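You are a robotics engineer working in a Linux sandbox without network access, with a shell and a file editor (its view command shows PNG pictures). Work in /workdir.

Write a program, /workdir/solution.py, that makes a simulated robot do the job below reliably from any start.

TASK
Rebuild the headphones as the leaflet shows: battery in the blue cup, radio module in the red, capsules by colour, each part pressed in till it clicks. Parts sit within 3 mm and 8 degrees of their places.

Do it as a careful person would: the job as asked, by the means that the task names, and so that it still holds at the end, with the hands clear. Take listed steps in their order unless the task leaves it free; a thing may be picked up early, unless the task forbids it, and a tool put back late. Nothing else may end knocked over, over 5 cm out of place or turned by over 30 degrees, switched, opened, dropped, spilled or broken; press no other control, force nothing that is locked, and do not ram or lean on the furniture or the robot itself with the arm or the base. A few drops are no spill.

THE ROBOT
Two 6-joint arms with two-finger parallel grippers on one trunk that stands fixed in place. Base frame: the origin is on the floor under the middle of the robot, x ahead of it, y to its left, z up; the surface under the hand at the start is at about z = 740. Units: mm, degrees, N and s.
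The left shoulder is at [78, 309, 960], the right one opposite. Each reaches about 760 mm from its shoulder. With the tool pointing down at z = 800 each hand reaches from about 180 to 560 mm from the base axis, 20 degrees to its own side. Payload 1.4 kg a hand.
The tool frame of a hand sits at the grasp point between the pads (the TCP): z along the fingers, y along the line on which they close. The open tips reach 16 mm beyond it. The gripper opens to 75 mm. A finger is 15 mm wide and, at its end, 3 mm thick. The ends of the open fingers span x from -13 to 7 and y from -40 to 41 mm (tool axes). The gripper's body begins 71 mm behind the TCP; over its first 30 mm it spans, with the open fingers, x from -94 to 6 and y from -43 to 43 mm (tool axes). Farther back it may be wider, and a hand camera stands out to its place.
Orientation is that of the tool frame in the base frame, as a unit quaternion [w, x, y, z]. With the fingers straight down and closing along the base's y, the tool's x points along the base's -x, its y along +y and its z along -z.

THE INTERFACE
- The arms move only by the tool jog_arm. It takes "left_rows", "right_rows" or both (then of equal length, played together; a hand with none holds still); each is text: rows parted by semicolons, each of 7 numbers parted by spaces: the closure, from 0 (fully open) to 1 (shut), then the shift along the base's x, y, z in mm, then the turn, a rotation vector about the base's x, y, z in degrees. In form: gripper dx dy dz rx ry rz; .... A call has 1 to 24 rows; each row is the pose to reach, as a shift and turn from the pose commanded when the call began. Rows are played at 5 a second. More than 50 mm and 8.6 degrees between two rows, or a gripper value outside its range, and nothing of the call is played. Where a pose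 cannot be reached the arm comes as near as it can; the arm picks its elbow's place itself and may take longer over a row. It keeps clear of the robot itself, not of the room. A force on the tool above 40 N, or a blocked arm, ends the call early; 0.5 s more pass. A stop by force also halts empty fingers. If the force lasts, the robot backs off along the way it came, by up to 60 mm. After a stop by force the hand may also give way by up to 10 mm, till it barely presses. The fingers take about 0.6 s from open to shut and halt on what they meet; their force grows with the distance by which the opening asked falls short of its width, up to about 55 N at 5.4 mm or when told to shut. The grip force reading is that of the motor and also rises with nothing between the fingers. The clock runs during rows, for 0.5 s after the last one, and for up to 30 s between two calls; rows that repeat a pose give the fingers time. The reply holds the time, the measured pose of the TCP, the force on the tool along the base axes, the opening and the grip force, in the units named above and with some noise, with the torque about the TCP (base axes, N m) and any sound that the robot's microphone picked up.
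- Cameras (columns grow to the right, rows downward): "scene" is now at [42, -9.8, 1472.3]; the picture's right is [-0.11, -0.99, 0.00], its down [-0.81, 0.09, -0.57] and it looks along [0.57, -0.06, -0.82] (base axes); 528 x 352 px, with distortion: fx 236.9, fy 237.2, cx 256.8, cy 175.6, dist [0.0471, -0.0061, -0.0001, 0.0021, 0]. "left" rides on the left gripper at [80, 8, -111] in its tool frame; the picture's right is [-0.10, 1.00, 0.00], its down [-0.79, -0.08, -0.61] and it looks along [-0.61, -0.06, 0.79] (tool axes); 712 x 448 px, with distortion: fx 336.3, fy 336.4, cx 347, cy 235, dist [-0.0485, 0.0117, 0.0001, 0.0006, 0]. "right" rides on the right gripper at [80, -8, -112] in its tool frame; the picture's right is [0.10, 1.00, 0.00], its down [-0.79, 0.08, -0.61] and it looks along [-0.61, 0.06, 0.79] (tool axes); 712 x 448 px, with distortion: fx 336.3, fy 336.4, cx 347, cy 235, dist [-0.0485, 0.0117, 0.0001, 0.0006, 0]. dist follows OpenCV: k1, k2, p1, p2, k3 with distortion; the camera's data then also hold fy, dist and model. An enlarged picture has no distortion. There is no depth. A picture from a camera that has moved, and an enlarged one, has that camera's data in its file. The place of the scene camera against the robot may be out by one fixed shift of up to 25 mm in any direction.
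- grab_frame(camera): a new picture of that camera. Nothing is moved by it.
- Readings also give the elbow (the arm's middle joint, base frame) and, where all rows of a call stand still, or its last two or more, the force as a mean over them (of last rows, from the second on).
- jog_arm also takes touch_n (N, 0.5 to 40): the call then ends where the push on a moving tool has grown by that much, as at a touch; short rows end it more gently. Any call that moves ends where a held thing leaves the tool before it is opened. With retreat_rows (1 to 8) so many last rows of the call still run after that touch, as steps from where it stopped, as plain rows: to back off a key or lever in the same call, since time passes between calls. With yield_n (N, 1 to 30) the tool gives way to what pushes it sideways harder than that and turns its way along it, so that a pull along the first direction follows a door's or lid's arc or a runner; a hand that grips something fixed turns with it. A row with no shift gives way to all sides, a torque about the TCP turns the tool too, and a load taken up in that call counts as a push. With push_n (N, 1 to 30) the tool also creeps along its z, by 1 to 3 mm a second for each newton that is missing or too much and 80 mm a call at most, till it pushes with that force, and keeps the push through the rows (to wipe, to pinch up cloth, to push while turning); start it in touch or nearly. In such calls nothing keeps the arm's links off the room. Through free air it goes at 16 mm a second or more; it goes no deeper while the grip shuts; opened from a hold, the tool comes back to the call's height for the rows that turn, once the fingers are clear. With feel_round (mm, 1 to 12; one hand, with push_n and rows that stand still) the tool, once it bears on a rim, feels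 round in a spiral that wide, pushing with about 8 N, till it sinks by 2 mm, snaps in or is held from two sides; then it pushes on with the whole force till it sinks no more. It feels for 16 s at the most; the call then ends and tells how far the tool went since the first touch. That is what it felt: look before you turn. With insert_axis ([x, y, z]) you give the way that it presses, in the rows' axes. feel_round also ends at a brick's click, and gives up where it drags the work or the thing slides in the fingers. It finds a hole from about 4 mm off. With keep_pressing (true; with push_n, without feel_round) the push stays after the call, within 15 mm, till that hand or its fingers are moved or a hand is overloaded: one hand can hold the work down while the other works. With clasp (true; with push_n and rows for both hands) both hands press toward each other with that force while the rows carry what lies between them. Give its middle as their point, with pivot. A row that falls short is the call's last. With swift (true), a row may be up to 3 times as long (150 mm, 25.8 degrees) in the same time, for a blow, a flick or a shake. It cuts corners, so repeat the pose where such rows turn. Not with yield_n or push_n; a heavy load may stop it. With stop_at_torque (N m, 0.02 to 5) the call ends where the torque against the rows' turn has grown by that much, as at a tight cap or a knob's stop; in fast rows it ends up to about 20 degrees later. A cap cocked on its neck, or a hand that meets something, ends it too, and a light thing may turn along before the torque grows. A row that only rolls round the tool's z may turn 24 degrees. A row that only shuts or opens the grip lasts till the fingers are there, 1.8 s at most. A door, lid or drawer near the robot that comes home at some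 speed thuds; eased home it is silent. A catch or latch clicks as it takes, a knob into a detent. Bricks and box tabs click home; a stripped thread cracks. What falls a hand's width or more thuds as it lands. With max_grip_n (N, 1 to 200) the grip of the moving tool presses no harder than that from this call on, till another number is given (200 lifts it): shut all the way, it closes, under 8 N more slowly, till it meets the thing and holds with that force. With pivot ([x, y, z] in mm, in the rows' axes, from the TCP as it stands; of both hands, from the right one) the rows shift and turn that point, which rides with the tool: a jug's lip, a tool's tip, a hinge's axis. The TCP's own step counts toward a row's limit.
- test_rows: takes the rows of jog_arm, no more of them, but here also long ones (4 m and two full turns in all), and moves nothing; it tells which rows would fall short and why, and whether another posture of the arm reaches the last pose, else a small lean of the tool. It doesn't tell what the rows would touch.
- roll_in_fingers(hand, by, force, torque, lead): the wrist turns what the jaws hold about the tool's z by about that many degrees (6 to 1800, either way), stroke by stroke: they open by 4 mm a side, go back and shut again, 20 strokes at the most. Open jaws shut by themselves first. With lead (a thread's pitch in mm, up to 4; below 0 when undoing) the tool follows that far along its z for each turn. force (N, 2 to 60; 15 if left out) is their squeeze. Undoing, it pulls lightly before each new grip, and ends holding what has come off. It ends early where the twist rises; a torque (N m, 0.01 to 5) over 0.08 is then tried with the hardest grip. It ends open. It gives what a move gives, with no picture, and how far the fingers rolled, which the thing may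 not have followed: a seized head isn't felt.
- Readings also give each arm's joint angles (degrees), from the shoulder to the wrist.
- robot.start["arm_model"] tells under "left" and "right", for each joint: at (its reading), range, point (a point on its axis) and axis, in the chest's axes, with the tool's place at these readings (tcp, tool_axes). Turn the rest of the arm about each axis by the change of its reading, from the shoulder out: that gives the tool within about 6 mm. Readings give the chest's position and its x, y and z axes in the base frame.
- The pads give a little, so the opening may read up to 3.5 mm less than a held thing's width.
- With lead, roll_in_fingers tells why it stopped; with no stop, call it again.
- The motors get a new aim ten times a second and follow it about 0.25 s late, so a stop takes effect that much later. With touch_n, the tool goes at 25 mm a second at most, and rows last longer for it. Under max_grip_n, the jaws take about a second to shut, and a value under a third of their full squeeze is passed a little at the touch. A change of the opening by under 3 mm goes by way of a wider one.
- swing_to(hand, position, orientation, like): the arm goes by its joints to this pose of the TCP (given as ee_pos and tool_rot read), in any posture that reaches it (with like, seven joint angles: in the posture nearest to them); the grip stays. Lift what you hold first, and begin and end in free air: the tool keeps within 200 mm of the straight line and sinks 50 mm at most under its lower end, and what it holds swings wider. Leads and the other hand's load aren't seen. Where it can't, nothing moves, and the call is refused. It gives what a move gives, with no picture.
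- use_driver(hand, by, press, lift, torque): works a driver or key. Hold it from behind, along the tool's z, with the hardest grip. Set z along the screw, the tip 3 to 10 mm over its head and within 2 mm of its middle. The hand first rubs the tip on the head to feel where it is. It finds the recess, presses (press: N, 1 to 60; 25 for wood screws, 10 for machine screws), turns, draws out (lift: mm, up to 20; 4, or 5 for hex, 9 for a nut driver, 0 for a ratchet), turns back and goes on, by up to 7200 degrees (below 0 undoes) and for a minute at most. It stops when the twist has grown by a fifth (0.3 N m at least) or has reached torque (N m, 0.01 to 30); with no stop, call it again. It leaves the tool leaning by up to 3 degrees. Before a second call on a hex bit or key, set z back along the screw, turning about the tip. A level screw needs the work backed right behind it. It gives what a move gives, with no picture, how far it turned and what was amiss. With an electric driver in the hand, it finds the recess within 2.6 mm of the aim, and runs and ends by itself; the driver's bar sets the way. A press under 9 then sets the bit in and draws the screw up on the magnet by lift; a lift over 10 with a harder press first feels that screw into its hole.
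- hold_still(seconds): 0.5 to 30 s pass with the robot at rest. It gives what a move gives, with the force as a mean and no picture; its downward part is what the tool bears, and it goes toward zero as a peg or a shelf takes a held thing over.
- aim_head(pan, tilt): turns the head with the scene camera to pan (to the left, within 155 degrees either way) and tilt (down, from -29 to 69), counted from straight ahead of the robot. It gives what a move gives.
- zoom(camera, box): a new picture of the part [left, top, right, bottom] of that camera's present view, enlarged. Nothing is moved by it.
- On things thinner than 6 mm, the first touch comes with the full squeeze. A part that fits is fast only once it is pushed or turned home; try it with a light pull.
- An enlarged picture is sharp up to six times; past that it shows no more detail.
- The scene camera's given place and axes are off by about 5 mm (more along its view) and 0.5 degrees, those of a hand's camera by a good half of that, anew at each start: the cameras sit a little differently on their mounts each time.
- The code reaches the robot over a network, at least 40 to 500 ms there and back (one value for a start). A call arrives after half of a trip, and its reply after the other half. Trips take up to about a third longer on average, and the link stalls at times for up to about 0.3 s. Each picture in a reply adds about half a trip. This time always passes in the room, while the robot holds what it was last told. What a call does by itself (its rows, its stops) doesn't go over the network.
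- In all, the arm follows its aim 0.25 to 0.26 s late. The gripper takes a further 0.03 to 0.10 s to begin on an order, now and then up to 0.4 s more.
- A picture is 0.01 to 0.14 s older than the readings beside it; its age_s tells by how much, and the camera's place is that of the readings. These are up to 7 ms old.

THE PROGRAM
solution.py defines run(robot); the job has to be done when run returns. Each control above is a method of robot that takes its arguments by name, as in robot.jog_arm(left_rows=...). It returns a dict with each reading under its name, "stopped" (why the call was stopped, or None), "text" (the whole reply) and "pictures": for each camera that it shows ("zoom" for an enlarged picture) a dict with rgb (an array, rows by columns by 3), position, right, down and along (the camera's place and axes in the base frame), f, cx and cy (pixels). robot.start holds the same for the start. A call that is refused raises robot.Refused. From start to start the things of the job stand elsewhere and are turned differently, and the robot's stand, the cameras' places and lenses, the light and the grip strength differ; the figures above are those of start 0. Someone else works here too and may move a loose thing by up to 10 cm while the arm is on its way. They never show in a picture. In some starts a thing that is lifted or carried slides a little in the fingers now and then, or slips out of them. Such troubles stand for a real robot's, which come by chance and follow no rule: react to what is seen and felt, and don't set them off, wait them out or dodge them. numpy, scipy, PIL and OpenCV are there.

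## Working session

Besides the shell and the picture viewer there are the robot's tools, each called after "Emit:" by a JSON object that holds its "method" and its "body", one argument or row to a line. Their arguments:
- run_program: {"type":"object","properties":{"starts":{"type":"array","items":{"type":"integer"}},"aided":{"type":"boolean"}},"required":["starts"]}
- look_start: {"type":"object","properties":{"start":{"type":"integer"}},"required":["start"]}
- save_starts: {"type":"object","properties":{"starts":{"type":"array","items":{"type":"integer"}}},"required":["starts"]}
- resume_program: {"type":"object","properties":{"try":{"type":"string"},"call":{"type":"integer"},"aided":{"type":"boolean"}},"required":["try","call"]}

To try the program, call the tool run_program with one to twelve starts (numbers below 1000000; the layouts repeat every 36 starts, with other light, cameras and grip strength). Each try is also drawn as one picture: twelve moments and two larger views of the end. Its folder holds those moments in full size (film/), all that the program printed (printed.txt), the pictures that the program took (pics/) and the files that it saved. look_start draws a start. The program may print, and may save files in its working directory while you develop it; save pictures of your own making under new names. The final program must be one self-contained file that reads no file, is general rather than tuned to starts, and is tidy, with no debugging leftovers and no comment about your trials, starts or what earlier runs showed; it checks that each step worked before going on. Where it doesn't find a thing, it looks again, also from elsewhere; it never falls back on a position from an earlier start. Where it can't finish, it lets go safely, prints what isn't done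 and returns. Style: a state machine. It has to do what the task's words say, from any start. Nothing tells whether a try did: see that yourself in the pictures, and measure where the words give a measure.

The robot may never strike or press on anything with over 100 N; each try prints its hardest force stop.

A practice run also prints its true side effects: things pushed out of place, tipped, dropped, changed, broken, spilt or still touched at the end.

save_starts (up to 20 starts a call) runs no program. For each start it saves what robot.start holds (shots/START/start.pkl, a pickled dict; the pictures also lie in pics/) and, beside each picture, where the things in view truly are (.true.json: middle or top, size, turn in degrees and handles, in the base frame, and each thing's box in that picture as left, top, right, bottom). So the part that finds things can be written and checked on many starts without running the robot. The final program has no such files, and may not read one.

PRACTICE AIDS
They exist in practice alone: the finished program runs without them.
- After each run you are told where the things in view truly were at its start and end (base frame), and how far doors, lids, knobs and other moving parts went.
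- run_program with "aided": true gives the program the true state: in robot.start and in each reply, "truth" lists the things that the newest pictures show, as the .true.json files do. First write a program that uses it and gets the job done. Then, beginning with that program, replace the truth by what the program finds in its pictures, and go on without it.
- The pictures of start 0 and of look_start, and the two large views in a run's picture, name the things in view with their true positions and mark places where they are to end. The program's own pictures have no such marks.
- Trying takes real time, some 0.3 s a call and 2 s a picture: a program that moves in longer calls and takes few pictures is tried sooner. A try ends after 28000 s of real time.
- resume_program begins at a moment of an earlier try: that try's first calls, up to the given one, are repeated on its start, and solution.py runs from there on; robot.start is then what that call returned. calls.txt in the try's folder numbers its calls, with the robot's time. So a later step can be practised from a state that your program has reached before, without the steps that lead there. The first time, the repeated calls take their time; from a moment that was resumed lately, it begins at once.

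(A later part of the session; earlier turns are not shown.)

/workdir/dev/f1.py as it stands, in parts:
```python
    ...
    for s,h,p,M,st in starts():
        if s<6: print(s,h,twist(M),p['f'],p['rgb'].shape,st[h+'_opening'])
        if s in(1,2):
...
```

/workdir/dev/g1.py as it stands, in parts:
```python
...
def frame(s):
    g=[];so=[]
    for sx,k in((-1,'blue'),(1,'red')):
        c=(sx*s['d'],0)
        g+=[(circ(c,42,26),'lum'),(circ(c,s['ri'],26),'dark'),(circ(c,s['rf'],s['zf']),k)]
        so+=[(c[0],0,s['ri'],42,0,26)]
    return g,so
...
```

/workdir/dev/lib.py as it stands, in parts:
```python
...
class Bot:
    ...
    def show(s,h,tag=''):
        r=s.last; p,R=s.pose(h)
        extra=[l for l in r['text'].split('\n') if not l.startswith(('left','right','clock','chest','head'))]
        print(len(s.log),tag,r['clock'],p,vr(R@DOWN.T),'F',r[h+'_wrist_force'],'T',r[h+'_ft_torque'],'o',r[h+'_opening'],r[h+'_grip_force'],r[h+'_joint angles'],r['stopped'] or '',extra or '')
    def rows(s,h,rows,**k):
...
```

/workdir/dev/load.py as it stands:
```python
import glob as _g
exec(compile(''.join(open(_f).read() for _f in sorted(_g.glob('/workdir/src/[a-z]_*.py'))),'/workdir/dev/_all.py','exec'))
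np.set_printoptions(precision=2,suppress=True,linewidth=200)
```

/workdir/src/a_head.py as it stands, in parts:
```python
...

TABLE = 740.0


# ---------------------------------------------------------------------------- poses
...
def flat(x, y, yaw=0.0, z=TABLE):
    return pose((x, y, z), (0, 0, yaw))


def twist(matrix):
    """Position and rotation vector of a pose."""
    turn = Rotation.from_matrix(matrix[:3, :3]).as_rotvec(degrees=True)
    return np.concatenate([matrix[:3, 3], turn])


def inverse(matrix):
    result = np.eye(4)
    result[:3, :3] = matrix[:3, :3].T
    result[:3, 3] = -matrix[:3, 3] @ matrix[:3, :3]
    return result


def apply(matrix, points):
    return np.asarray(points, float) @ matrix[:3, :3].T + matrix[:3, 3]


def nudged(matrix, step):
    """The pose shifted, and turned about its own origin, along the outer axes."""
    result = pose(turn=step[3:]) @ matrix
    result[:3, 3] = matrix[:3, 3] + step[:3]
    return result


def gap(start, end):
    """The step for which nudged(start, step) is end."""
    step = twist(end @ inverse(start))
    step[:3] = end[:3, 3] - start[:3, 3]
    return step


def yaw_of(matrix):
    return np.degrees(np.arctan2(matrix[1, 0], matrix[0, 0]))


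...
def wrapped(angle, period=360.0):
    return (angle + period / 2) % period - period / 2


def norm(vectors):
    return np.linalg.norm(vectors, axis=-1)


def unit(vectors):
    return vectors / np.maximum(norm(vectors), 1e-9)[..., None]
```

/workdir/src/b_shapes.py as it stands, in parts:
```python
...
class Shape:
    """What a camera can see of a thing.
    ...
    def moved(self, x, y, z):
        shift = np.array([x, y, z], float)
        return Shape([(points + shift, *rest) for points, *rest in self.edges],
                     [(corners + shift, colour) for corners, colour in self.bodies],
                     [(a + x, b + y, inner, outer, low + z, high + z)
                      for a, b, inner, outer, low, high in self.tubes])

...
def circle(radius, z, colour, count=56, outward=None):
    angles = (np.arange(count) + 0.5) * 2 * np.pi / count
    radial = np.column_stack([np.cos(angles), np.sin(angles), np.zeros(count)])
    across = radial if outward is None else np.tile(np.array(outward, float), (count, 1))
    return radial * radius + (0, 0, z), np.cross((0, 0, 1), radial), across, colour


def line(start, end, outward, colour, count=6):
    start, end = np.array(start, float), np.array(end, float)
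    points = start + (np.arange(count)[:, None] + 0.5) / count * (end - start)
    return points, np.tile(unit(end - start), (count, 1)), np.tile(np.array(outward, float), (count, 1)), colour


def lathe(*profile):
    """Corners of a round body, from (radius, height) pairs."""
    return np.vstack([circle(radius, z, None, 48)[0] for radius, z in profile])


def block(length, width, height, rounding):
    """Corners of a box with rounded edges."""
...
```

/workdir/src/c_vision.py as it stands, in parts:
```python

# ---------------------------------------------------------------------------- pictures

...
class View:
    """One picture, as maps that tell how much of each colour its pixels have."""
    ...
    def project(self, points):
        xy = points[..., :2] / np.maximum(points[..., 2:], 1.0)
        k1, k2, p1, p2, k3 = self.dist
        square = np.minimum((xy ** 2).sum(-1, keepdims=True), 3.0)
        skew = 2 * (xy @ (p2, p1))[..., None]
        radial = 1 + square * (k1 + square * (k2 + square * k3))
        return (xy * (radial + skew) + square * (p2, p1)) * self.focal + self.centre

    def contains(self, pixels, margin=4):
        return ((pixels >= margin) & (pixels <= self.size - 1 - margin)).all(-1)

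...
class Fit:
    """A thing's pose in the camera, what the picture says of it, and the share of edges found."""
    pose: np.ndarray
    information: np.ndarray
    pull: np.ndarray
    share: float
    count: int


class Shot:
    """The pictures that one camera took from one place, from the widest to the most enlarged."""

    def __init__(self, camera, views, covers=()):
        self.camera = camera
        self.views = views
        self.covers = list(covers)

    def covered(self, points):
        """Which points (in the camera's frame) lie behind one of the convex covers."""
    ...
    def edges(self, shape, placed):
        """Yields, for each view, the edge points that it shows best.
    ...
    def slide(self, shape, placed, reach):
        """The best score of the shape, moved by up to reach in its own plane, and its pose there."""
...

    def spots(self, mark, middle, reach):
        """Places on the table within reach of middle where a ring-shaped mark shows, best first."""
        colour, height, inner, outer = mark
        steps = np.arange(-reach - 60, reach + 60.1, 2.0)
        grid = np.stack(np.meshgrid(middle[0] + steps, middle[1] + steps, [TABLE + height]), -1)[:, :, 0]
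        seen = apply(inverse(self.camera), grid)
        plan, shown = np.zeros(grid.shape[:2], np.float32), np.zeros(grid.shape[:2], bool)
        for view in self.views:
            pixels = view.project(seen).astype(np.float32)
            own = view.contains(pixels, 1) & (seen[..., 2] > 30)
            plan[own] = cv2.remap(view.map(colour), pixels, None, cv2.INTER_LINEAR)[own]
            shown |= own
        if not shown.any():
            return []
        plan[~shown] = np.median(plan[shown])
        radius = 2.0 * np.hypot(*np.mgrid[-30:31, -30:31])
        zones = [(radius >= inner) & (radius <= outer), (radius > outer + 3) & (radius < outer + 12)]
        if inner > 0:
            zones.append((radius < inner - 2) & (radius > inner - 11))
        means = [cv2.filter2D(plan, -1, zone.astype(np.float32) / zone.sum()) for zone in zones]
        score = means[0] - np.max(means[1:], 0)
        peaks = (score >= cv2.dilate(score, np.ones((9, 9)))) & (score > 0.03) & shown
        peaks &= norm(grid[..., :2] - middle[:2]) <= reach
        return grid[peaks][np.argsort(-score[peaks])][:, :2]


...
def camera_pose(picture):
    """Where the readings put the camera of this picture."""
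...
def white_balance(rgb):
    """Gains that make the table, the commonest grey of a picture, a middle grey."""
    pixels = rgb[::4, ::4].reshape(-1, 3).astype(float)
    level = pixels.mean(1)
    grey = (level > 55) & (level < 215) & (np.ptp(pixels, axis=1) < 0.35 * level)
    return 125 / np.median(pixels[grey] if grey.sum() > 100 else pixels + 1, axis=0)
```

```bash
cd /workdir; python3 - <<'E'
s=open('src/b_shapes.py').read()
s=s[:s.index('CUP_X = ')].rstrip()+'\n'
open('src/b_shapes.py','w').write(s)
s=open('src/a_head.py').read()
s=s.replace('''TABLE = 740.0
''','''TABLE = 740.0
UP = np.array([0.0, 0.0, 1.0])
''')
s=s.replace('''def apply(matrix, points):
    return np.asarray(points, float) @ matrix[:3, :3].T + matrix[:3, 3]
''','''def apply(matrix, points):
    """Points under a pose. A stack of poses gives a stack of results."""
    points = np.asarray(points, float)
    shift = matrix[..., :3, 3] if points.ndim == 1 or matrix.ndim == 2 else matrix[..., None, :3, 3]
    return points @ np.swapaxes(matrix[..., :3, :3], -1, -2) + shift


def raised(matrix, height):
    return pose((0, 0, height)) @ matrix
''')
s=s.replace('''def yaw_of(''','''def carried(lever):
    """Turns a small step at one point into the same step at a point that lies lever from it."""
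    matrix = np.eye(6)
    matrix[:3, 3:] = np.radians(np.cross(np.eye(3), lever)).T
    return matrix


def in_axes(matrix):
    """Turns a small step along the outer axes into one along the axes of the pose."""
    return np.kron(np.eye(2), matrix[:3, :3].T)


def yaw_of(''')
s=s.replace('''def unit(vectors):''','''def dot(first, second):
    return (first * second).sum(-1)


def unit(vectors):''')
open('src/a_head.py','w').write(s)
E
cat > src/d_arm.py <<'E'


# ---------------------------------------------------------------------------- the robot

SIDES = {"left": 1, "right": -1}
UPPER_ARM, FOREARM, FOREARM_BEND, WRIST_LINK = 264.0, 252.2, 13.77, 74.0
WRIST = np.array([-44.0, 0.0, -166.3])
FULL_OPENING, TIP = 75.0, 16.0
BACKLASH = 0.13
TRAVEL_HEIGHT = TABLE + 115


def shoulder(side):
    return np.array([60.0, 300.0 * SIDES[side], 960.0])


def tool_pose(position, yaw, pitch=0.0, roll=0.0):
    """Fingers down and closing across the direction yaw, their tips swung that way by pitch."""
    return pose(position, (0, 0, yaw)) @ pose(turn=(0, -pitch, 0)) @ pose(turn=(roll, 0, 0)) @ pose(turn=(0, 180, 0))


class Posture:
    """The angles and axes of the six joints that put the tool at a pose, or at each of a stack."""

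    def __init__(self, side, tool):
        base, wrist, along = shoulder(side), apply(tool, WRIST), tool[..., :3, 2]
        outward = unit((wrist - base) * (1, 1, 0))
        across = np.cross(UP, outward)

        def heading(angle):
            return np.sin(angle)[..., None] * outward + np.cos(angle)[..., None] * UP

        pitch = np.arctan2(dot(along, outward), -along[..., 2])
        ahead = heading(np.pi / 2 - pitch)
        root, knuckle = base + 20 * outward, wrist + WRIST_LINK * heading(-pitch)
        self.span = norm(knuckle - root)
        span = np.clip(self.span, 50, UPPER_ARM + FOREARM - 0.5)
        lift = (np.arctan2(dot(knuckle - root, outward), knuckle[..., 2] - root[..., 2])
                - np.arccos((UPPER_ARM ** 2 + span ** 2 - FOREARM ** 2) / (2 * UPPER_ARM * span)))
        bend = (np.arccos((span ** 2 - UPPER_ARM ** 2 - FOREARM ** 2) / (2 * UPPER_ARM * FOREARM))
                + np.radians(FOREARM_BEND))
        self.angles = np.degrees([np.arctan2(outward[..., 1], outward[..., 0]), lift, bend,
                                  np.pi - pitch - lift - bend, np.arcsin(dot(along, across)),
                                  np.arctan2(-dot(tool[..., :3, 1], ahead), -dot(tool[..., :3, 0], ahead))])
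        self.points = [base, root, root + UPPER_ARM * heading(lift), knuckle, wrist, wrist]
        self.axes = [UP, across, across, across, -ahead, along]

    def motions(self, point):
        """The step of the tool at the point for one degree of each joint."""
        return np.vstack([np.radians(np.cross(self.axes, point - np.array(self.points))).T, np.transpose(self.axes)])

    def strain(self):
        """0 for an easy posture, growing towards the joints' limits, and infinite past them."""
        bend, wrist, roll = self.angles[2], self.angles[3], abs(self.angles[5])
        near = [(self.span - 470) / 38, (bend - 135) / 27, (wrist - 70) / 15, (roll - 60) / 51]
        worst = np.clip(np.max(near, 0), 0, None)
        return np.where(worst < 1, 2 * worst ** 2, np.inf)


def finger_bodies(opening):
    """Convex pieces that contain the fingers and the gripper's body, in the tool's frame."""
    levels = ((TIP, -7, 3), (-10, -24, 7), (-40, -44, 19), (-71, -75, 36))
    rings = [np.array([(x, opening / 2 + y, z) for x in (back, 7) for y in (0, thickness)])
             for z, back, thickness in levels]
    fingers = [np.vstack(pair) * (1, sign, 1) for pair in zip(rings, rings[1:]) for sign in (1, -1)]
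    return fingers + [np.array([(x, y, z) for x in (-94, 6) for y in (-60, 60) for z in (-68, -80)])]


FINGERS = Shape([line(np.multiply(start, (1, sign, 1)), np.multiply(end, (1, sign, 1)),
                      np.multiply(outward, (1, sign, 1)), "dark", count)
                 for sign in (1, -1) for start, end, outward, count in (
                     ((6, 40.32, 13), (6, 43.36, -4), (0, 1, 0), 16),
                     ((6, 44.54, -12), (6, 53.69, -34), (0, 1, 0), 16),
                     ((-10.66, 37.5, 8), (-34.84, 37.5, -28), (-1, 0, 1), 24),
                     ((4.59, 38.2, 15.5), (4.59, 39.4, 15.5), (1, 0, 1), 4))])


class Belief:
    """One Kalman filter for the errors of the arms and cameras and for the places of the things."""

    def __init__(self):
        self.mean, self.covariance = np.zeros(0), np.zeros((0, 0))

    def add(self, spreads):
        slots = len(self.mean) + np.arange(len(spreads))
        self.mean = np.pad(self.mean, (0, len(slots)))
        self.covariance = np.pad(self.covariance, (0, len(slots)))
        self.loosen(slots, spreads)
        return slots

    def loosen(self, slots, spreads, keep=1.0):
        self.mean[slots] *= keep
        self.covariance[slots] *= keep
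        self.covariance[:, slots] *= keep
        self.covariance[slots, slots] += np.square(spreads)

    def spread(self, slots, gradient):
        return gradient @ self.covariance[np.ix_(slots, slots)] @ gradient.T

    def update(self, slots, gradient, information, pull):
        """Takes in a measurement of gradient @ errors[slots], given in information form."""
        shared = self.covariance[:, slots] @ gradient.T
        gain = shared @ np.linalg.inv(np.eye(6) + information @ self.spread(slots, gradient))
        self.mean += gain @ pull
        self.covariance -= gain @ information @ shared.T
        self.covariance = (self.covariance + self.covariance.T) / 2


class Head:
    """The scene camera."""

    def __init__(self, robot, belief):
        self.robot, self.belief = robot, belief
        self.slots = belief.add([14] * 3 + [0.6] * 3)
        self.read = np.eye(4)

    def camera(self):
        """Its true pose, and how that depends on its errors."""
        return nudged(self.read, self.belief.mean[self.slots]), np.eye(6)

    def shoot(self):
        """The whole view, and enlarged pieces of the table in front of the robot."""
        picture = self.robot.grab_frame(camera="scene")["pictures"]["scene"]
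        self.read, balance = camera_pose(picture), white_balance(picture["rgb"])
        views = [View(picture, balance)]
        corners = [(x, y, TABLE) for x in (200, 820) for y in (-380, 380)]
        pixels = np.clip(views[0].project(apply(inverse(self.read), corners)), 0, views[0].size - 1)
        low, high = pixels.min(0), pixels.max(0)
        for tile in np.ndindex(2, 2):
            start = low + (high - low) * tile * 0.48
            box = np.round([*start, *(start + (high - low) * 0.52)])
            views.append(View(self.robot.zoom(camera="scene", box=box.tolist())["pictures"]["zoom"], balance))
        return Shot(views)


class Arm:
    """An arm with its hand and camera. Poses handed to it are true ones, not readings.

    Its errors, six of each: base, joint zeros, sag under the hand's weight, tool, and a rest
    that changes from place to place.
    """
    SAG = np.array([0, 0.03, 0, 0.32, 0.4, 0])
    SPREADS = ([10, 6, 5, 0.5, 0.8, 0.1] + [0.7, 1.0, 1.0, 2.8, 2.0, 2.5] + [0, 0.03, 0.05, 0.15, 0.15, 0]
               + [1.5] * 3 + [0.3] * 3)
    REST = np.array([0.4] * 3 + [0.12] * 3)

    def __init__(self, robot, side, belief):
        self.robot, self.side, self.belief = robot, side, belief
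        self.slots = belief.add(self.SPREADS + list(self.REST))
        self.closure, self.slack, self.clicks = 0.0, 0.0, 0
        self.read = self.aim = self.pose_in(robot.start)
        self.opening, self.force = robot.start[side + "_opening"], np.zeros(3)
        self.given_mount = self.mount = inverse(self.read) @ camera_pose(robot.start["pictures"][side])
        self.parked = False

    def pose_in(self, reply):
        quaternion = np.roll(reply[self.side + "_tool_rot"], -1)
        return pose(reply[self.side + "_ee_pos"], Rotation.from_quat(quaternion).as_rotvec(degrees=True))

    def note(self, read):
        """Takes in a new reading of the tool's pose."""
        step = gap(self.read, read)
        swing = Posture(self.side, read).angles[0] - Posture(self.side, self.read).angles[0]
        self.slack = np.clip(self.slack - swing, -BACKLASH, BACKLASH)
        keep = np.exp(-norm(step[:3]) / 250 - norm(step[3:]) / 60)
        self.belief.loosen(self.slots[24:], self.REST * np.sqrt(1 - keep ** 2), keep)
        self.read = read

    def truly(self, read):
        """The true pose of the tool at this reading, and how it depends on the arm's errors."""
        base, zeros, sags, tool_error, rest = self.belief.mean[self.slots].reshape(5, 6)
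        posture = Posture(self.side, read)
        load = -posture.motions(apply(read, (0, 0, -100)))[2]
        turns = zeros + (self.SAG + sags) * load + (self.slack, 0, 0, 0, 0, 0)
        joints = [(shoulder(self.side), base)] + [
            (point, (0, 0, 0, *(axis * turn))) for point, axis, turn in zip(posture.points, posture.axes, turns)]
        tool = read @ pose(tool_error[:3], tool_error[3:])
        for point, step in reversed(joints):
            tool = pose(point + step[:3], step[3:]) @ pose(-point) @ tool
        motions = posture.motions(read[:3, 3])
        return nudged(tool, rest), np.hstack([carried(read[:3, 3] - shoulder(self.side)), motions, motions * load,
                                              in_axes(tool).T, np.eye(6)])

    @property
    def tool(self):
        return self.truly(self.read)[0]

    def reading_for(self, target):
        read = target
        for _ in range(3):
            read = nudged(read, gap(self.truly(read)[0], target))
        return read

    def camera(self):
        tool, gradient = self.truly(self.read)
        return tool @ self.mount, carried(tool[:3, :3] @ self.mount[:3, 3]) @ gradient

    def shoot(self):
        picture = self.robot.grab_frame(camera=self.side)["pictures"][self.side]
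        self.note(camera_pose(picture) @ inverse(self.given_mount))
        return Shot([View(picture, white_balance(picture["rgb"]))],
                    [apply(inverse(self.mount), body) for body in finger_bodies(self.opening)])

    def measure_mount(self, shot):
        """Finds how the camera sits on the hand from the outline of the open fingers."""
        bare, given = Shot(shot.views), inverse(self.given_mount)
        spread = np.diag([3.0] * 3 + [0.3] * 3) ** 2
        fit = max((bare.fit(FINGERS, bare.slide(FINGERS, given @ pose((0, 0, z)), 9)[1], given, spread)
                   for z in (-6, -2, 2, 6)), key=lambda fit: fit.count)
        if fit.share > 0.6:
            self.mount = inverse(fit.pose)
        return fit.share > 0.6

    def play(self, aims, pace=(35, 7.5), **options):
        """Plays aims (in the readings' terms) at so many mm and degrees a row. False if stopped."""
        rows = []
        for start, end in zip([self.aim] + aims, aims):
            step = gap(start, end)
            count = int(max(norm(step[:3]) / pace[0], norm(step[3:]) / pace[1])) + 1
            rows += [nudged(start, step * (i + 1) / count) for i in range(count)]
        self.parked = False
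        while rows:
            part, rows = rows[:24], rows[24:]
            text = ";".join(" ".join(f"{x:.3f}" for x in (self.closure, *gap(self.aim, row))) for row in part)
            reply = self.robot.jog_arm(**{self.side + "_rows": text}, **options)
            self.note(self.pose_in(reply))
            self.opening, self.force = reply[self.side + "_opening"], np.array(reply[self.side + "_wrist_force"])
            self.clicks += "click" in reply["text"]
            self.aim = self.read if reply["stopped"] else part[-1]
            if reply["stopped"]:
                return False
        return True

    def set_opening(self, opening):
        self.closure = float(np.clip(1 - opening / FULL_OPENING, 0, 1))
        self.play([self.aim] * 3)

    def shift(self, step, pace=2.5, **options):
        """Moves the aim by a small step."""
        return self.play([nudged(self.aim, np.asarray(step, float))], (pace, pace / 3), **options)

    def go(self, target, pace=8, **options):
        """Moves in a straight line."""
        return self.play([self.reading_for(target)], (pace, pace / 3), **options)

    def settle(self, target, within=1.0, tries=4):
        """Puts right what the soft joints fall short by."""
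        for _ in range(tries):
            rest = gap(self.tool, target)
            if norm(rest[:3]) < within or not self.shift(rest):
                break
        return norm(gap(self.tool, target)[:3]) < 2 * within

    def route(self, start, end, height):
        """Poses from over start to over end, swung round the shoulder with the TCP at least so high."""
        base = shoulder(self.side)

        def polar(tool):
            offset = tool[:3, 3] - base
            bearing = np.degrees(np.arctan2(offset[1], offset[0]))
            yaw, pitch, roll = Rotation.from_matrix(tool[:3, :3] * (-1, 1, -1)).as_euler("ZYX", degrees=True)
            return np.array([bearing, norm(offset[:2]), max(tool[2, 3], height), wrapped(yaw - bearing), -pitch, roll])

        first, last = polar(start), polar(end)
        count = int(max(norm(end[:3, 3] - start[:3, 3]) / 28, abs(last - first)[[0, 3, 4, 5]].sum() / 7)) + 2
        poses = []
        for bearing, radius, z, turn, pitch, roll in np.linspace(first, last, count):
            outward = np.array([np.cos(np.radians(bearing)), np.sin(np.radians(bearing)), 0])
            tool = tool_pose(base * (1, 1, 0) + radius * outward + z * UP, bearing + turn, pitch, roll)
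            for _ in range(30):
                posture = Posture(self.side, tool)
                if posture.span < 511 and posture.angles[3] < 86.5:
                    break
                tool = pose(-3 * outward) @ tool
            poses.append(tool)
        return poses

    def travel(self, target, height=TRAVEL_HEIGHT):
        """Rises to the height, swings over the target and comes down to it."""
        target = self.reading_for(target)
        height += self.read[2, 3] - self.tool[2, 3]
        route = self.route(self.aim, target, height)
        down = [nudged(target, gap(target, route[-1]) * share) for share in (0.5, 0.2, 0.05, 0)]
        return self.play([nudged(self.aim, gap(self.aim, route[0]) / 3)] + route + down)

    def park(self):
        sign = SIDES[self.side]
        if not self.parked:
            self.parked = self.travel(tool_pose((250, 520 * sign, 940), 45 * sign), TABLE + 170)
E
python3 - <<'E'
s=open('/workdir/src/c_vision.py').read()
s=s.replace('''    def __init__(self, camera, views, covers=()):
        self.camera = camera
        self.views = views''','''    def __init__(self, views, covers=()):
        self.views = views''')
s=s.replace('def spots(self, mark, middle, reach):','def spots(self, camera, mark, middle, reach):').replace('inverse(self.camera)','inverse(camera)')
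s=s.replace('''        colour, height, inner, outer = mark
''','''        colour, height, inner, outer = mark
''')
open('/workdir/src/c_vision.py','w').write(s)
E
cat > src/e_things.py <<'E'


# ---------------------------------------------------------------------------- things

@dataclass
class Grip:
    """Where the fingers meet a thing, in its frame: their tips go no lower than z."""
    x: float
    y: float
    z: float
    yaw: float
    width: float
    cost: float = 0.0

    def tool(self, pitch):
        rise = 5 * (np.cos(np.radians(pitch)) + np.sin(np.radians(pitch)))
        return tool_pose((self.x, self.y, self.z + rise), self.yaw, pitch) @ pose((0, 0, 5 - TIP))


@dataclass(eq=False)
class Kind:
    """What is known of a sort of thing.

    marks: (colour, height, inner radius, outer radius, x) of ring-shaped patches to spot it by
    period: the turn after which it looks the same, 0 if it is round
    posts: (x, y, radius, top) of upright cylinders that contain it
    press: where the fingertips press it home
    entry: how far it goes in from the first touch of its seat
    holes: (x, radius, lowest z) of hollows that a finger can hook into
    """
    name: str
    shape: Shape
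    marks: list
    period: float
    posts: list
    grips: list
    press: Grip = None
    entry: float = 0.0
    holes: list = field(default_factory=list)

    @property
    def height(self):
        return max(post[3] for post in self.posts)

    def turns(self):
        """The turns about its own z that change nothing."""
        return np.array([pose(turn=(0, 0, yaw)) for yaw in np.arange(0, 360, self.period or 20)])


def module_kind(name, colour, height, rounding):
    return Kind(name, Shape(bodies=[(block(34, 22, height, rounding), colour)]), [(colour, height, 0, 13, 0)], 180,
                [(x, 0, 14, 13) for x in (-8, 8)], [Grip(0, 0, 3, 0, 22), Grip(0, 0, 5.8, 90, 34, 1.5)],
                Grip(0, 0, 13, 0, 0), 5)


def capsule_kind(colour):
    shape = Shape([circle(15.6, 16.9, "not " + colour, 40)], [(lathe((20.9, 8.2), (20.9, 16.2), (20.2, 16.9)), colour)],
                  [(0, 0, 0, 20, 8.2, 16.4)])
    return Kind(colour + " capsule", shape, [(colour, 15, 15, 22, 0)], 0, [(0, 0, 21, 17)],
                [Grip(0, 0, 10, 0, 41)], Grip(0, 0, 16.9, 0, 0), 8.2)


BATTERY = module_kind("battery", "yellow", 13, 2)
RADIO = module_kind("radio module", "green", 10.8, 1)
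CAPSULES = {colour: capsule_kind(colour) for colour in ("blue", "red")}
RING = Kind("baffle ring",
            Shape([circle(37.05, 13.5, "light", 64), circle(29.9, 13.5, "dark")],
                  tubes=[(0, 0, 16.5, 24.2, 13.5, 15.8)]),
            [("light", 13.5, 30, 37, 0)], 0, [(0, 0, 42, 16)],
            [Grip(0, y, 6, 0, 27.5) for y in (-28.3, 28.3)], Grip(0, 0, 15.8, 0, 37), 4, [(0, 16, 5)])
PAD = Kind("ear pad",
           Shape([circle(27.2, 0, "light")], [(lathe((45.8, 4.9), (45.8, 18.9), (42.8, 24.4)), "dark")],
                 [(0, 0, 28, 44.5, 0, 25.5)]),
           [("dark", 18, 30, 45, 0)], 0, [(0, 0, 46, 26)],
           [Grip(0, y, 13, 0, 20.2) for y in (-35.8, 35.8)], Grip(0, 0, 26, 0, 69), 2.3, [(0, 27, 14)])
SLOT = 5.4
CUSHION = Kind("cushion", Shape(bodies=[(block(72, 22.7, 27, 3.8), "brown")]), [("brown", 20, 0, 22, 0)], 180,
               [(x, 0, 15, 27) for x in (-26, -9, 9, 26)], [Grip(0, 0, 9, yaw, 22.8) for yaw in (0, 180)],
               Grip(0, SLOT / 2, 27, 0, 0), 24)

CUP_X = {"blue": -63.0, "red": 63.0}
BAND = np.array([(63.5, 66), (69.8, 80.6), (74.4, 93), (75.2, 105.5), (72.8, 118), (68.9, 130.6), (61, 142),
                 (48.8, 149.6), (41, 150), (34, 150), (0, 150)])
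BAND_TOP = 22.0


@dataclass(eq=False)
class Step:
    """A part and its place in the frame."""
    kind: Kind
    cup: str
    z: float

    @property
    def seat(self):
        return pose((CUP_X[self.cup], 0, self.z) if self.cup else (0, BAND[-1, 1] - SLOT, self.z))


STAGES = [[Step(BATTERY, "blue", 4), Step(RADIO, "red", 4)],
          [Step(RING, cup, 22) for cup in CUP_X],
          [Step(CAPSULES[cup], cup, 29.6) for cup in CUP_X],
          [Step(PAD, cup, 35.5) for cup in CUP_X],
          [Step(CUSHION, "", 2)]]


def frame_kind(done):
    """The frame with the parts of these steps in it."""
    kind = Kind("frame", Shape(), [], 360, [], [])
    for sign in (1, -1):
        path = np.column_stack([BAND * (sign, 1), np.full(len(BAND), BAND_TOP)])
        for start, end in zip(path, path[1:]):
            side = unit(np.cross(end - start, UP))
            kind.shape.edges += [line(start + 1.5 * way, end + 1.5 * way, way, "light", int(norm(end - start) / 4))
                                 for way in (side, -side)]
            kind.posts += [(*point[:2], 8, 26) for point in (start, (start + end) / 2)]
        kind.posts.append((63 * sign, 54, 14, 22))
        kind.grips += [Grip(75 * sign, 104, 9, yaw, 3) for yaw in (90, -90)]
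    for cup, x in CUP_X.items():
        shape = Shape([circle(42.1, 17.1, cup, 40, UP), circle(42.1, 9.6, cup, 40, -UP)], tubes=[(0, 0, 37.9, 42, 0, 26)])
        stack = [step for step in done if step.cup == cup and step.kind.period == 0]
        if stack:
            top, z = stack[-1].kind, stack[-1].z
            for step in stack:
                shape += step.kind.shape.moved(0, 0, step.z)
        else:
            top, z = Kind("cup", shape, [("light", 26, 37, 43, 0)], 0, [(0, 0, 42, 26)],
                          [Grip(0, y, 15, 0, 4) for y in (-40, 40)], holes=[(0, 37, 19)]), 0
            shape += Shape([circle(42.1, 26, "light"), circle(37.85, 26, "dark"), circle(37.3, 4, cup)])
        kind.shape += shape.moved(x, 0, 0)
        kind.marks += [(colour, height + z, inner, outer, x) for colour, height, inner, outer, _ in top.marks]
        kind.posts += [(x, 0, radius, height + step.z) for step in stack for _, _, radius, height in step.kind.posts]
        kind.posts.append((x, 0, 42, 26))
        kind.holes += [(x, radius, floor + z) for _, radius, floor in top.holes]
        for grip in top.grips:
            for turn in top.turns():
                spot = apply(turn, (grip.x, grip.y, 0)) + (x, 0, 0)
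                if abs(spot[0] - x) > 28 or spot[1] < 20:
                    kind.grips.append(Grip(*spot[:2], grip.z + z, yaw_of(turn), grip.width, 1.0 * len(stack[:1])))
    return kind


class Thing:
    """A thing in the room. Its pose is an anchor and a correction that the filter keeps."""

    def __init__(self, kind, belief):
        self.kind, self.belief = kind, belief
        self.slots = belief.add(np.zeros(6))
        self.anchor = flat(500, 0)
        self.found = self.seen_before = self.oriented = False

    @property
    def pose(self):
        return nudged(self.anchor, self.belief.mean[self.slots])

    def put(self, placed, spreads):
        self.anchor, self.found, self.seen_before = placed, True, True
        self.belief.loosen(self.slots, spreads, keep=0)

    def posts(self, placed=None):
        """Its posts in the room, here or at each of a stack of poses."""
        posts = np.array(self.kind.posts, float)
        tops = apply(self.pose if placed is None else placed, posts[:, [0, 1, 3]])
        return np.insert(tops, 2, posts[:, 2], axis=-1)


def level(placed):
    return flat(*placed[:2, 3], yaw_of(placed))


ON_TABLE = np.array([40, 40, 0.05, 0.05, 0.05, 40])
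MODEL_ERROR = np.diag([0.15] * 3 + [0.15] * 3) ** 2


class World:
    """The things of the job, and the ways of finding them in pictures."""

    def __init__(self, belief):
        self.belief = belief
        self.done = []
        self.frame = Thing(frame_kind([]), belief)
        self.parts = [Thing(step.kind, belief) for stage in STAGES for step in stage]
        self.random = np.random.default_rng(0)

    def things(self):
        return [thing for thing in [self.frame] + self.parts if thing.found]

    def obstacles(self, *but):
        return np.vstack([thing.posts() for thing in self.things() if thing not in but] + [np.zeros((0, 4))])

    def expect(self, eye, thing):
        """The thing's pose in the camera, and which errors it depends on in what way."""
        camera, gradient = eye.camera()
        placed = thing.pose
        gradient = in_axes(placed) @ np.hstack([-carried(placed[:3, 3] - camera[:3, 3]) @ gradient, np.eye(6)])
        return inverse(camera) @ placed, np.concatenate([eye.slots, thing.slots]), gradient

    def surprise(self, eye, thing, fit):
        """The squared distance of the fit from what was expected, in standard deviations."""
        expected, slots, gradient = self.expect(eye, thing)
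        miss = twist(inverse(expected) @ fit.pose)
        spread = self.belief.spread(slots, gradient) + MODEL_ERROR
        return miss @ np.linalg.solve(np.eye(6) + fit.information @ spread, fit.information @ miss)

    def learn(self, eye, thing, fit):
        expected, slots, gradient = self.expect(eye, thing)
        pull = fit.information @ twist(inverse(expected) @ fit.pose) + fit.pull
        damping = np.linalg.inv(np.eye(6) + fit.information @ MODEL_ERROR)
        self.belief.update(slots, gradient, damping @ fit.information, damping @ pull)

    def confirm(self, eye, shot, thing, share=0.55):
        """Looks for the thing where it is expected, and learns from it if it is there."""
        expected, slots, gradient = self.expect(eye, thing)
        spread = self.belief.spread(slots, gradient) + 4 * MODEL_ERROR
        if not thing.kind.period:
            spread[5], spread[:, 5], spread[5, 5] = 0, 0, 0.01
        doubt = np.sqrt(np.diag(spread))
        starts = [expected]
        if doubt[2] > 2 or (doubt[5] > 1.5 and thing.kind.period):
            starts += [expected @ pose(step[:3], step[3:])
                       for step in self.random.multivariate_normal(np.zeros(6), spread, 12) * (0, 0, 1, 1, 1, 1)]
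        fit = shot.best_fit(thing.kind.shape, starts, np.clip(3 * max(doubt[:2]), 3, 45), expected, spread)
        if not fit.good(share) or self.surprise(eye, thing, fit) > 30:
            return False
        self.learn(eye, thing, fit)
        return True

    def search(self, eye, shot, thing, middle, reach):
        """Looks for the thing anywhere on the table within reach of middle."""
        kind, camera = thing.kind, eye.camera()[0]
        others = [other.pose[:2, 3] for other in self.things() if other is not thing and other is not self.frame]
        if self.frame.found and thing is not self.frame:
            others += [apply(self.frame.pose, (x, 0, 0))[:2] for x in CUP_X.values()]
        old = yaw_of(thing.pose)
        yaws = old + np.arange(-kind.period / 2, kind.period / 2, 4 if kind.period == 360 else 10) if kind.period else [old]
        fits = []
        for *mark, x in kind.marks:
            spots = [spot for spot in shot.spots(camera, mark, middle, reach)
                     if all(norm(spot - other) > 25 for other in others)]
            for spot in spots[:4]:
                anchor = flat(*spot)
                tilt = self.belief.spread(eye.slots, carried(anchor[:3, 3] - camera[:3, 3]) @ eye.camera()[1])
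                spread = np.diag(np.diag(tilt) + ON_TABLE ** 2) + 4 * MODEL_ERROR
                starts = [inverse(camera) @ flat(*spot, yaw) @ pose((-x, 0, 0)) for yaw in yaws]
                fits.append(shot.best_fit(kind.shape, starts, 18 if kind is CUSHION else 9, None, spread))
        for fit in sorted(fits, key=lambda fit: -fit.score):
            if fit.good(0.6):
                thing.put(level(camera @ fit.pose), ON_TABLE)
                thing.oriented = False
                self.learn(eye, thing, fit)
                return True
        return False

    def look(self, eye, shot, thing, reach=130):
        """Finds the thing where it was, or near there."""
        thing.found = self.confirm(eye, shot, thing) or self.search(eye, shot, thing, thing.pose[:2, 3], reach)
        return thing.found

    def glance(self, eye, shot, *but):
        """Learns from the other things that happen to be in view."""
        for thing in self.things():
            if thing not in but and shot.shows(self.expect(eye, thing)[0]):
                self.confirm(eye, shot, thing, 0.7)

    def survey(self, eye, shot):
        """Finds every thing anew."""
        things = [self.frame] + self.parts
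        for thing in things:
            thing.found = thing.seen_before and self.confirm(eye, shot, thing)
        for thing in things:
            if not thing.found and thing.seen_before:
                self.search(eye, shot, thing, thing.pose[:2, 3], 140)
        for thing in things:
            if not thing.found:
                self.search(eye, shot, thing, self.frame.pose[:2, 3], 430)
E
python3 - <<'E'
s=open('/workdir/src/c_vision.py').read()
s=s.replace('''    share: float
    count: int
''','''    share: float
    count: int

    @property
    def score(self):
        return self.share * self.count / (self.count + 15)

    def good(self, share):
        return self.share >= share and self.count >= 25
''')
s=s.replace('''    def spots(self''','''    def best_fit(self, shape, starts, reach, prior, spread):
        """The best fit from the likeliest of the starts. Without a prior, each start is its own."""
        slid = sorted((self.slide(shape, start, reach) for start in starts), key=lambda found: -found[0])
        fits = []
        for _, start in slid[:3]:
            fit = self.fit(shape, start, start if prior is None else prior, spread)
            if 0.25 < fit.share < 0.8:
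                again = self.slide(shape, fit.pose, 3)[1]
                fits.append(self.fit(shape, again, again if prior is None else prior, spread))
            fits.append(fit)
        return max(fits, key=lambda fit: fit.score)

    def shows(self, placed):
        """Whether the origin of a pose in the camera is in plain view."""
        point = placed[None, :3, 3]
        return point[0, 2] > 30 and self.views[0].contains(self.views[0].project(point), 20)[0] and not self.covered(point)[0]

    def spots(self''')
open('/workdir/src/c_vision.py','w').write(s)
E
cat > dev/devlog.py <<'E'
"""dev-only: logs calls, overlays and truth; never part of the final program"""
import pickle,time,os,json
import numpy as np, cv2
class Log:
    def __init__(s,robot,G):
        s._r=robot; s.start=robot.start; s.Refused=robot.Refused; s.n=0; s.f=open('log.txt','w'); s.truth=robot.start.get('truth',[]); s.G=G; s.clock=0; s.np=0; s.t0=time.process_time()
        os.makedirs('ov',exist_ok=True)
    def p(s,*a): print(*a,file=s.f,flush=True)
    def __getattr__(s,name):
        fn=getattr(s._r,name)
        def call(**k):
            s.n+=1; r=fn(**k)
            if r.get('pictures'): s.truth=r.get('truth',s.truth)
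            if name=='jog_arm':
                h='left' if 'left_rows' in k else 'right'; rows=k[h+'_rows'].split(';'); s.clock=r['clock']
                extra=[l for l in r['text'].split('\n') if not l.startswith(('left','right','clock','chest','head','truth'))]
                s.p('  #%d t%.0f %s n%d [%s]'%(s.n,r['clock'],h[0],len(rows),' '.join('%.2f'%float(x) if i==0 else '%.1f'%float(x) for i,x in enumerate(rows[-1].split()))),{a:b for a,b in k.items() if 'rows' not in a} or '',r[h+'_ee_pos'],'F',r[h+'_wrist_force'],'o',r[h+'_opening'],r['stopped'] or '',extra or '')
            elif name not in('zoom',): s.p('  #%d'%s.n,name,*k.values())
            return r
        return call
def install(G,robot):
    L=Log(robot,G); Shot=G['Shot']; World=G['World']; twist=G['twist']; inverse=G['inverse']
    def draw(shot,shape,T,col):
        if len(shot.views)>1: return
        if not hasattr(shot,'im'): shot.im=np.clip(shot.views[0].rgb,0,255).astype(np.uint8)[...,::-1].copy(); shot.n=L.n
        for view,P,px,n,c,s in shot.edges(shape,T):
            for u in px: cv2.circle(shot.im,tuple(np.round(u*8).astype(int)),6,col,-1,cv2.LINE_AA,3)
        cv2.imwrite('ov/%04d.jpg'%shot.n,shot.im,[1,88])
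    L.draw=draw
    bf=Shot.best_fit
    def best_fit(self,shape,*a):
        f=bf(self,shape,*a); self.last=f; return f
    Shot.best_fit=best_fit
    cf=World.confirm
    def confirm(self,eye,shot,thing,*a):
        e=self.expect(eye,thing)[0]; old=self.surprise; sur=[-1]
        def sp(*b): sur[0]=old(*b); return sur[0]
        self.surprise=sp; ok=cf(self,eye,shot,thing,*a); del self.surprise; f=shot.last
        L.p('    confirm',thing.kind.name,ok,'share %.2f n %d chi %.0f'%(f.share,f.count,sur[0]),twist(inverse(e)@f.pose).round(1),'at',thing.pose[:3,3].round(1),'%.1f'%G['yaw_of'](thing.pose))
        draw(shot,thing.kind.shape,f.pose,(0,255,0) if ok else (0,0,255)); return ok
    World.confirm=confirm
    se=World.search
    def search(self,eye,shot,thing,*a):
        t=time.process_time(); ok=se(self,eye,shot,thing,*a)
        L.p('    search',thing.kind.name,ok,'at',thing.pose[:3,3].round(1),'%.1f'%G['yaw_of'](thing.pose),'cpu %.1f'%(time.process_time()-t))
        if ok: draw(shot,thing.kind.shape,self.expect(eye,thing)[0],(255,255,0))
        return ok
    World.search=search
    return L
E
cat > solution.py <<'E'
import sys; sys.path.insert(0,'/workdir/dev')
import load, devlog, pickle
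from load import *
def run(robot):
    L=devlog.install(vars(load),robot); B=Belief(); head=Head(L,B); arms={h:Arm(L,h,B) for h in SIDES}; W=World(B)
    for a in arms.values(): a.park()
    L.aim_head(pan=0,tilt=57)
    shot=head.shoot(); W.survey(head,shot)
    pickle.dump(L.truth,open('truth.pkl','wb'))
    L.p('FOUND',[(t.kind.name,t.pose[:2,3].round().tolist(),round(yaw_of(t.pose))) for t in W.things()])
E
```

```text
(no output)
```

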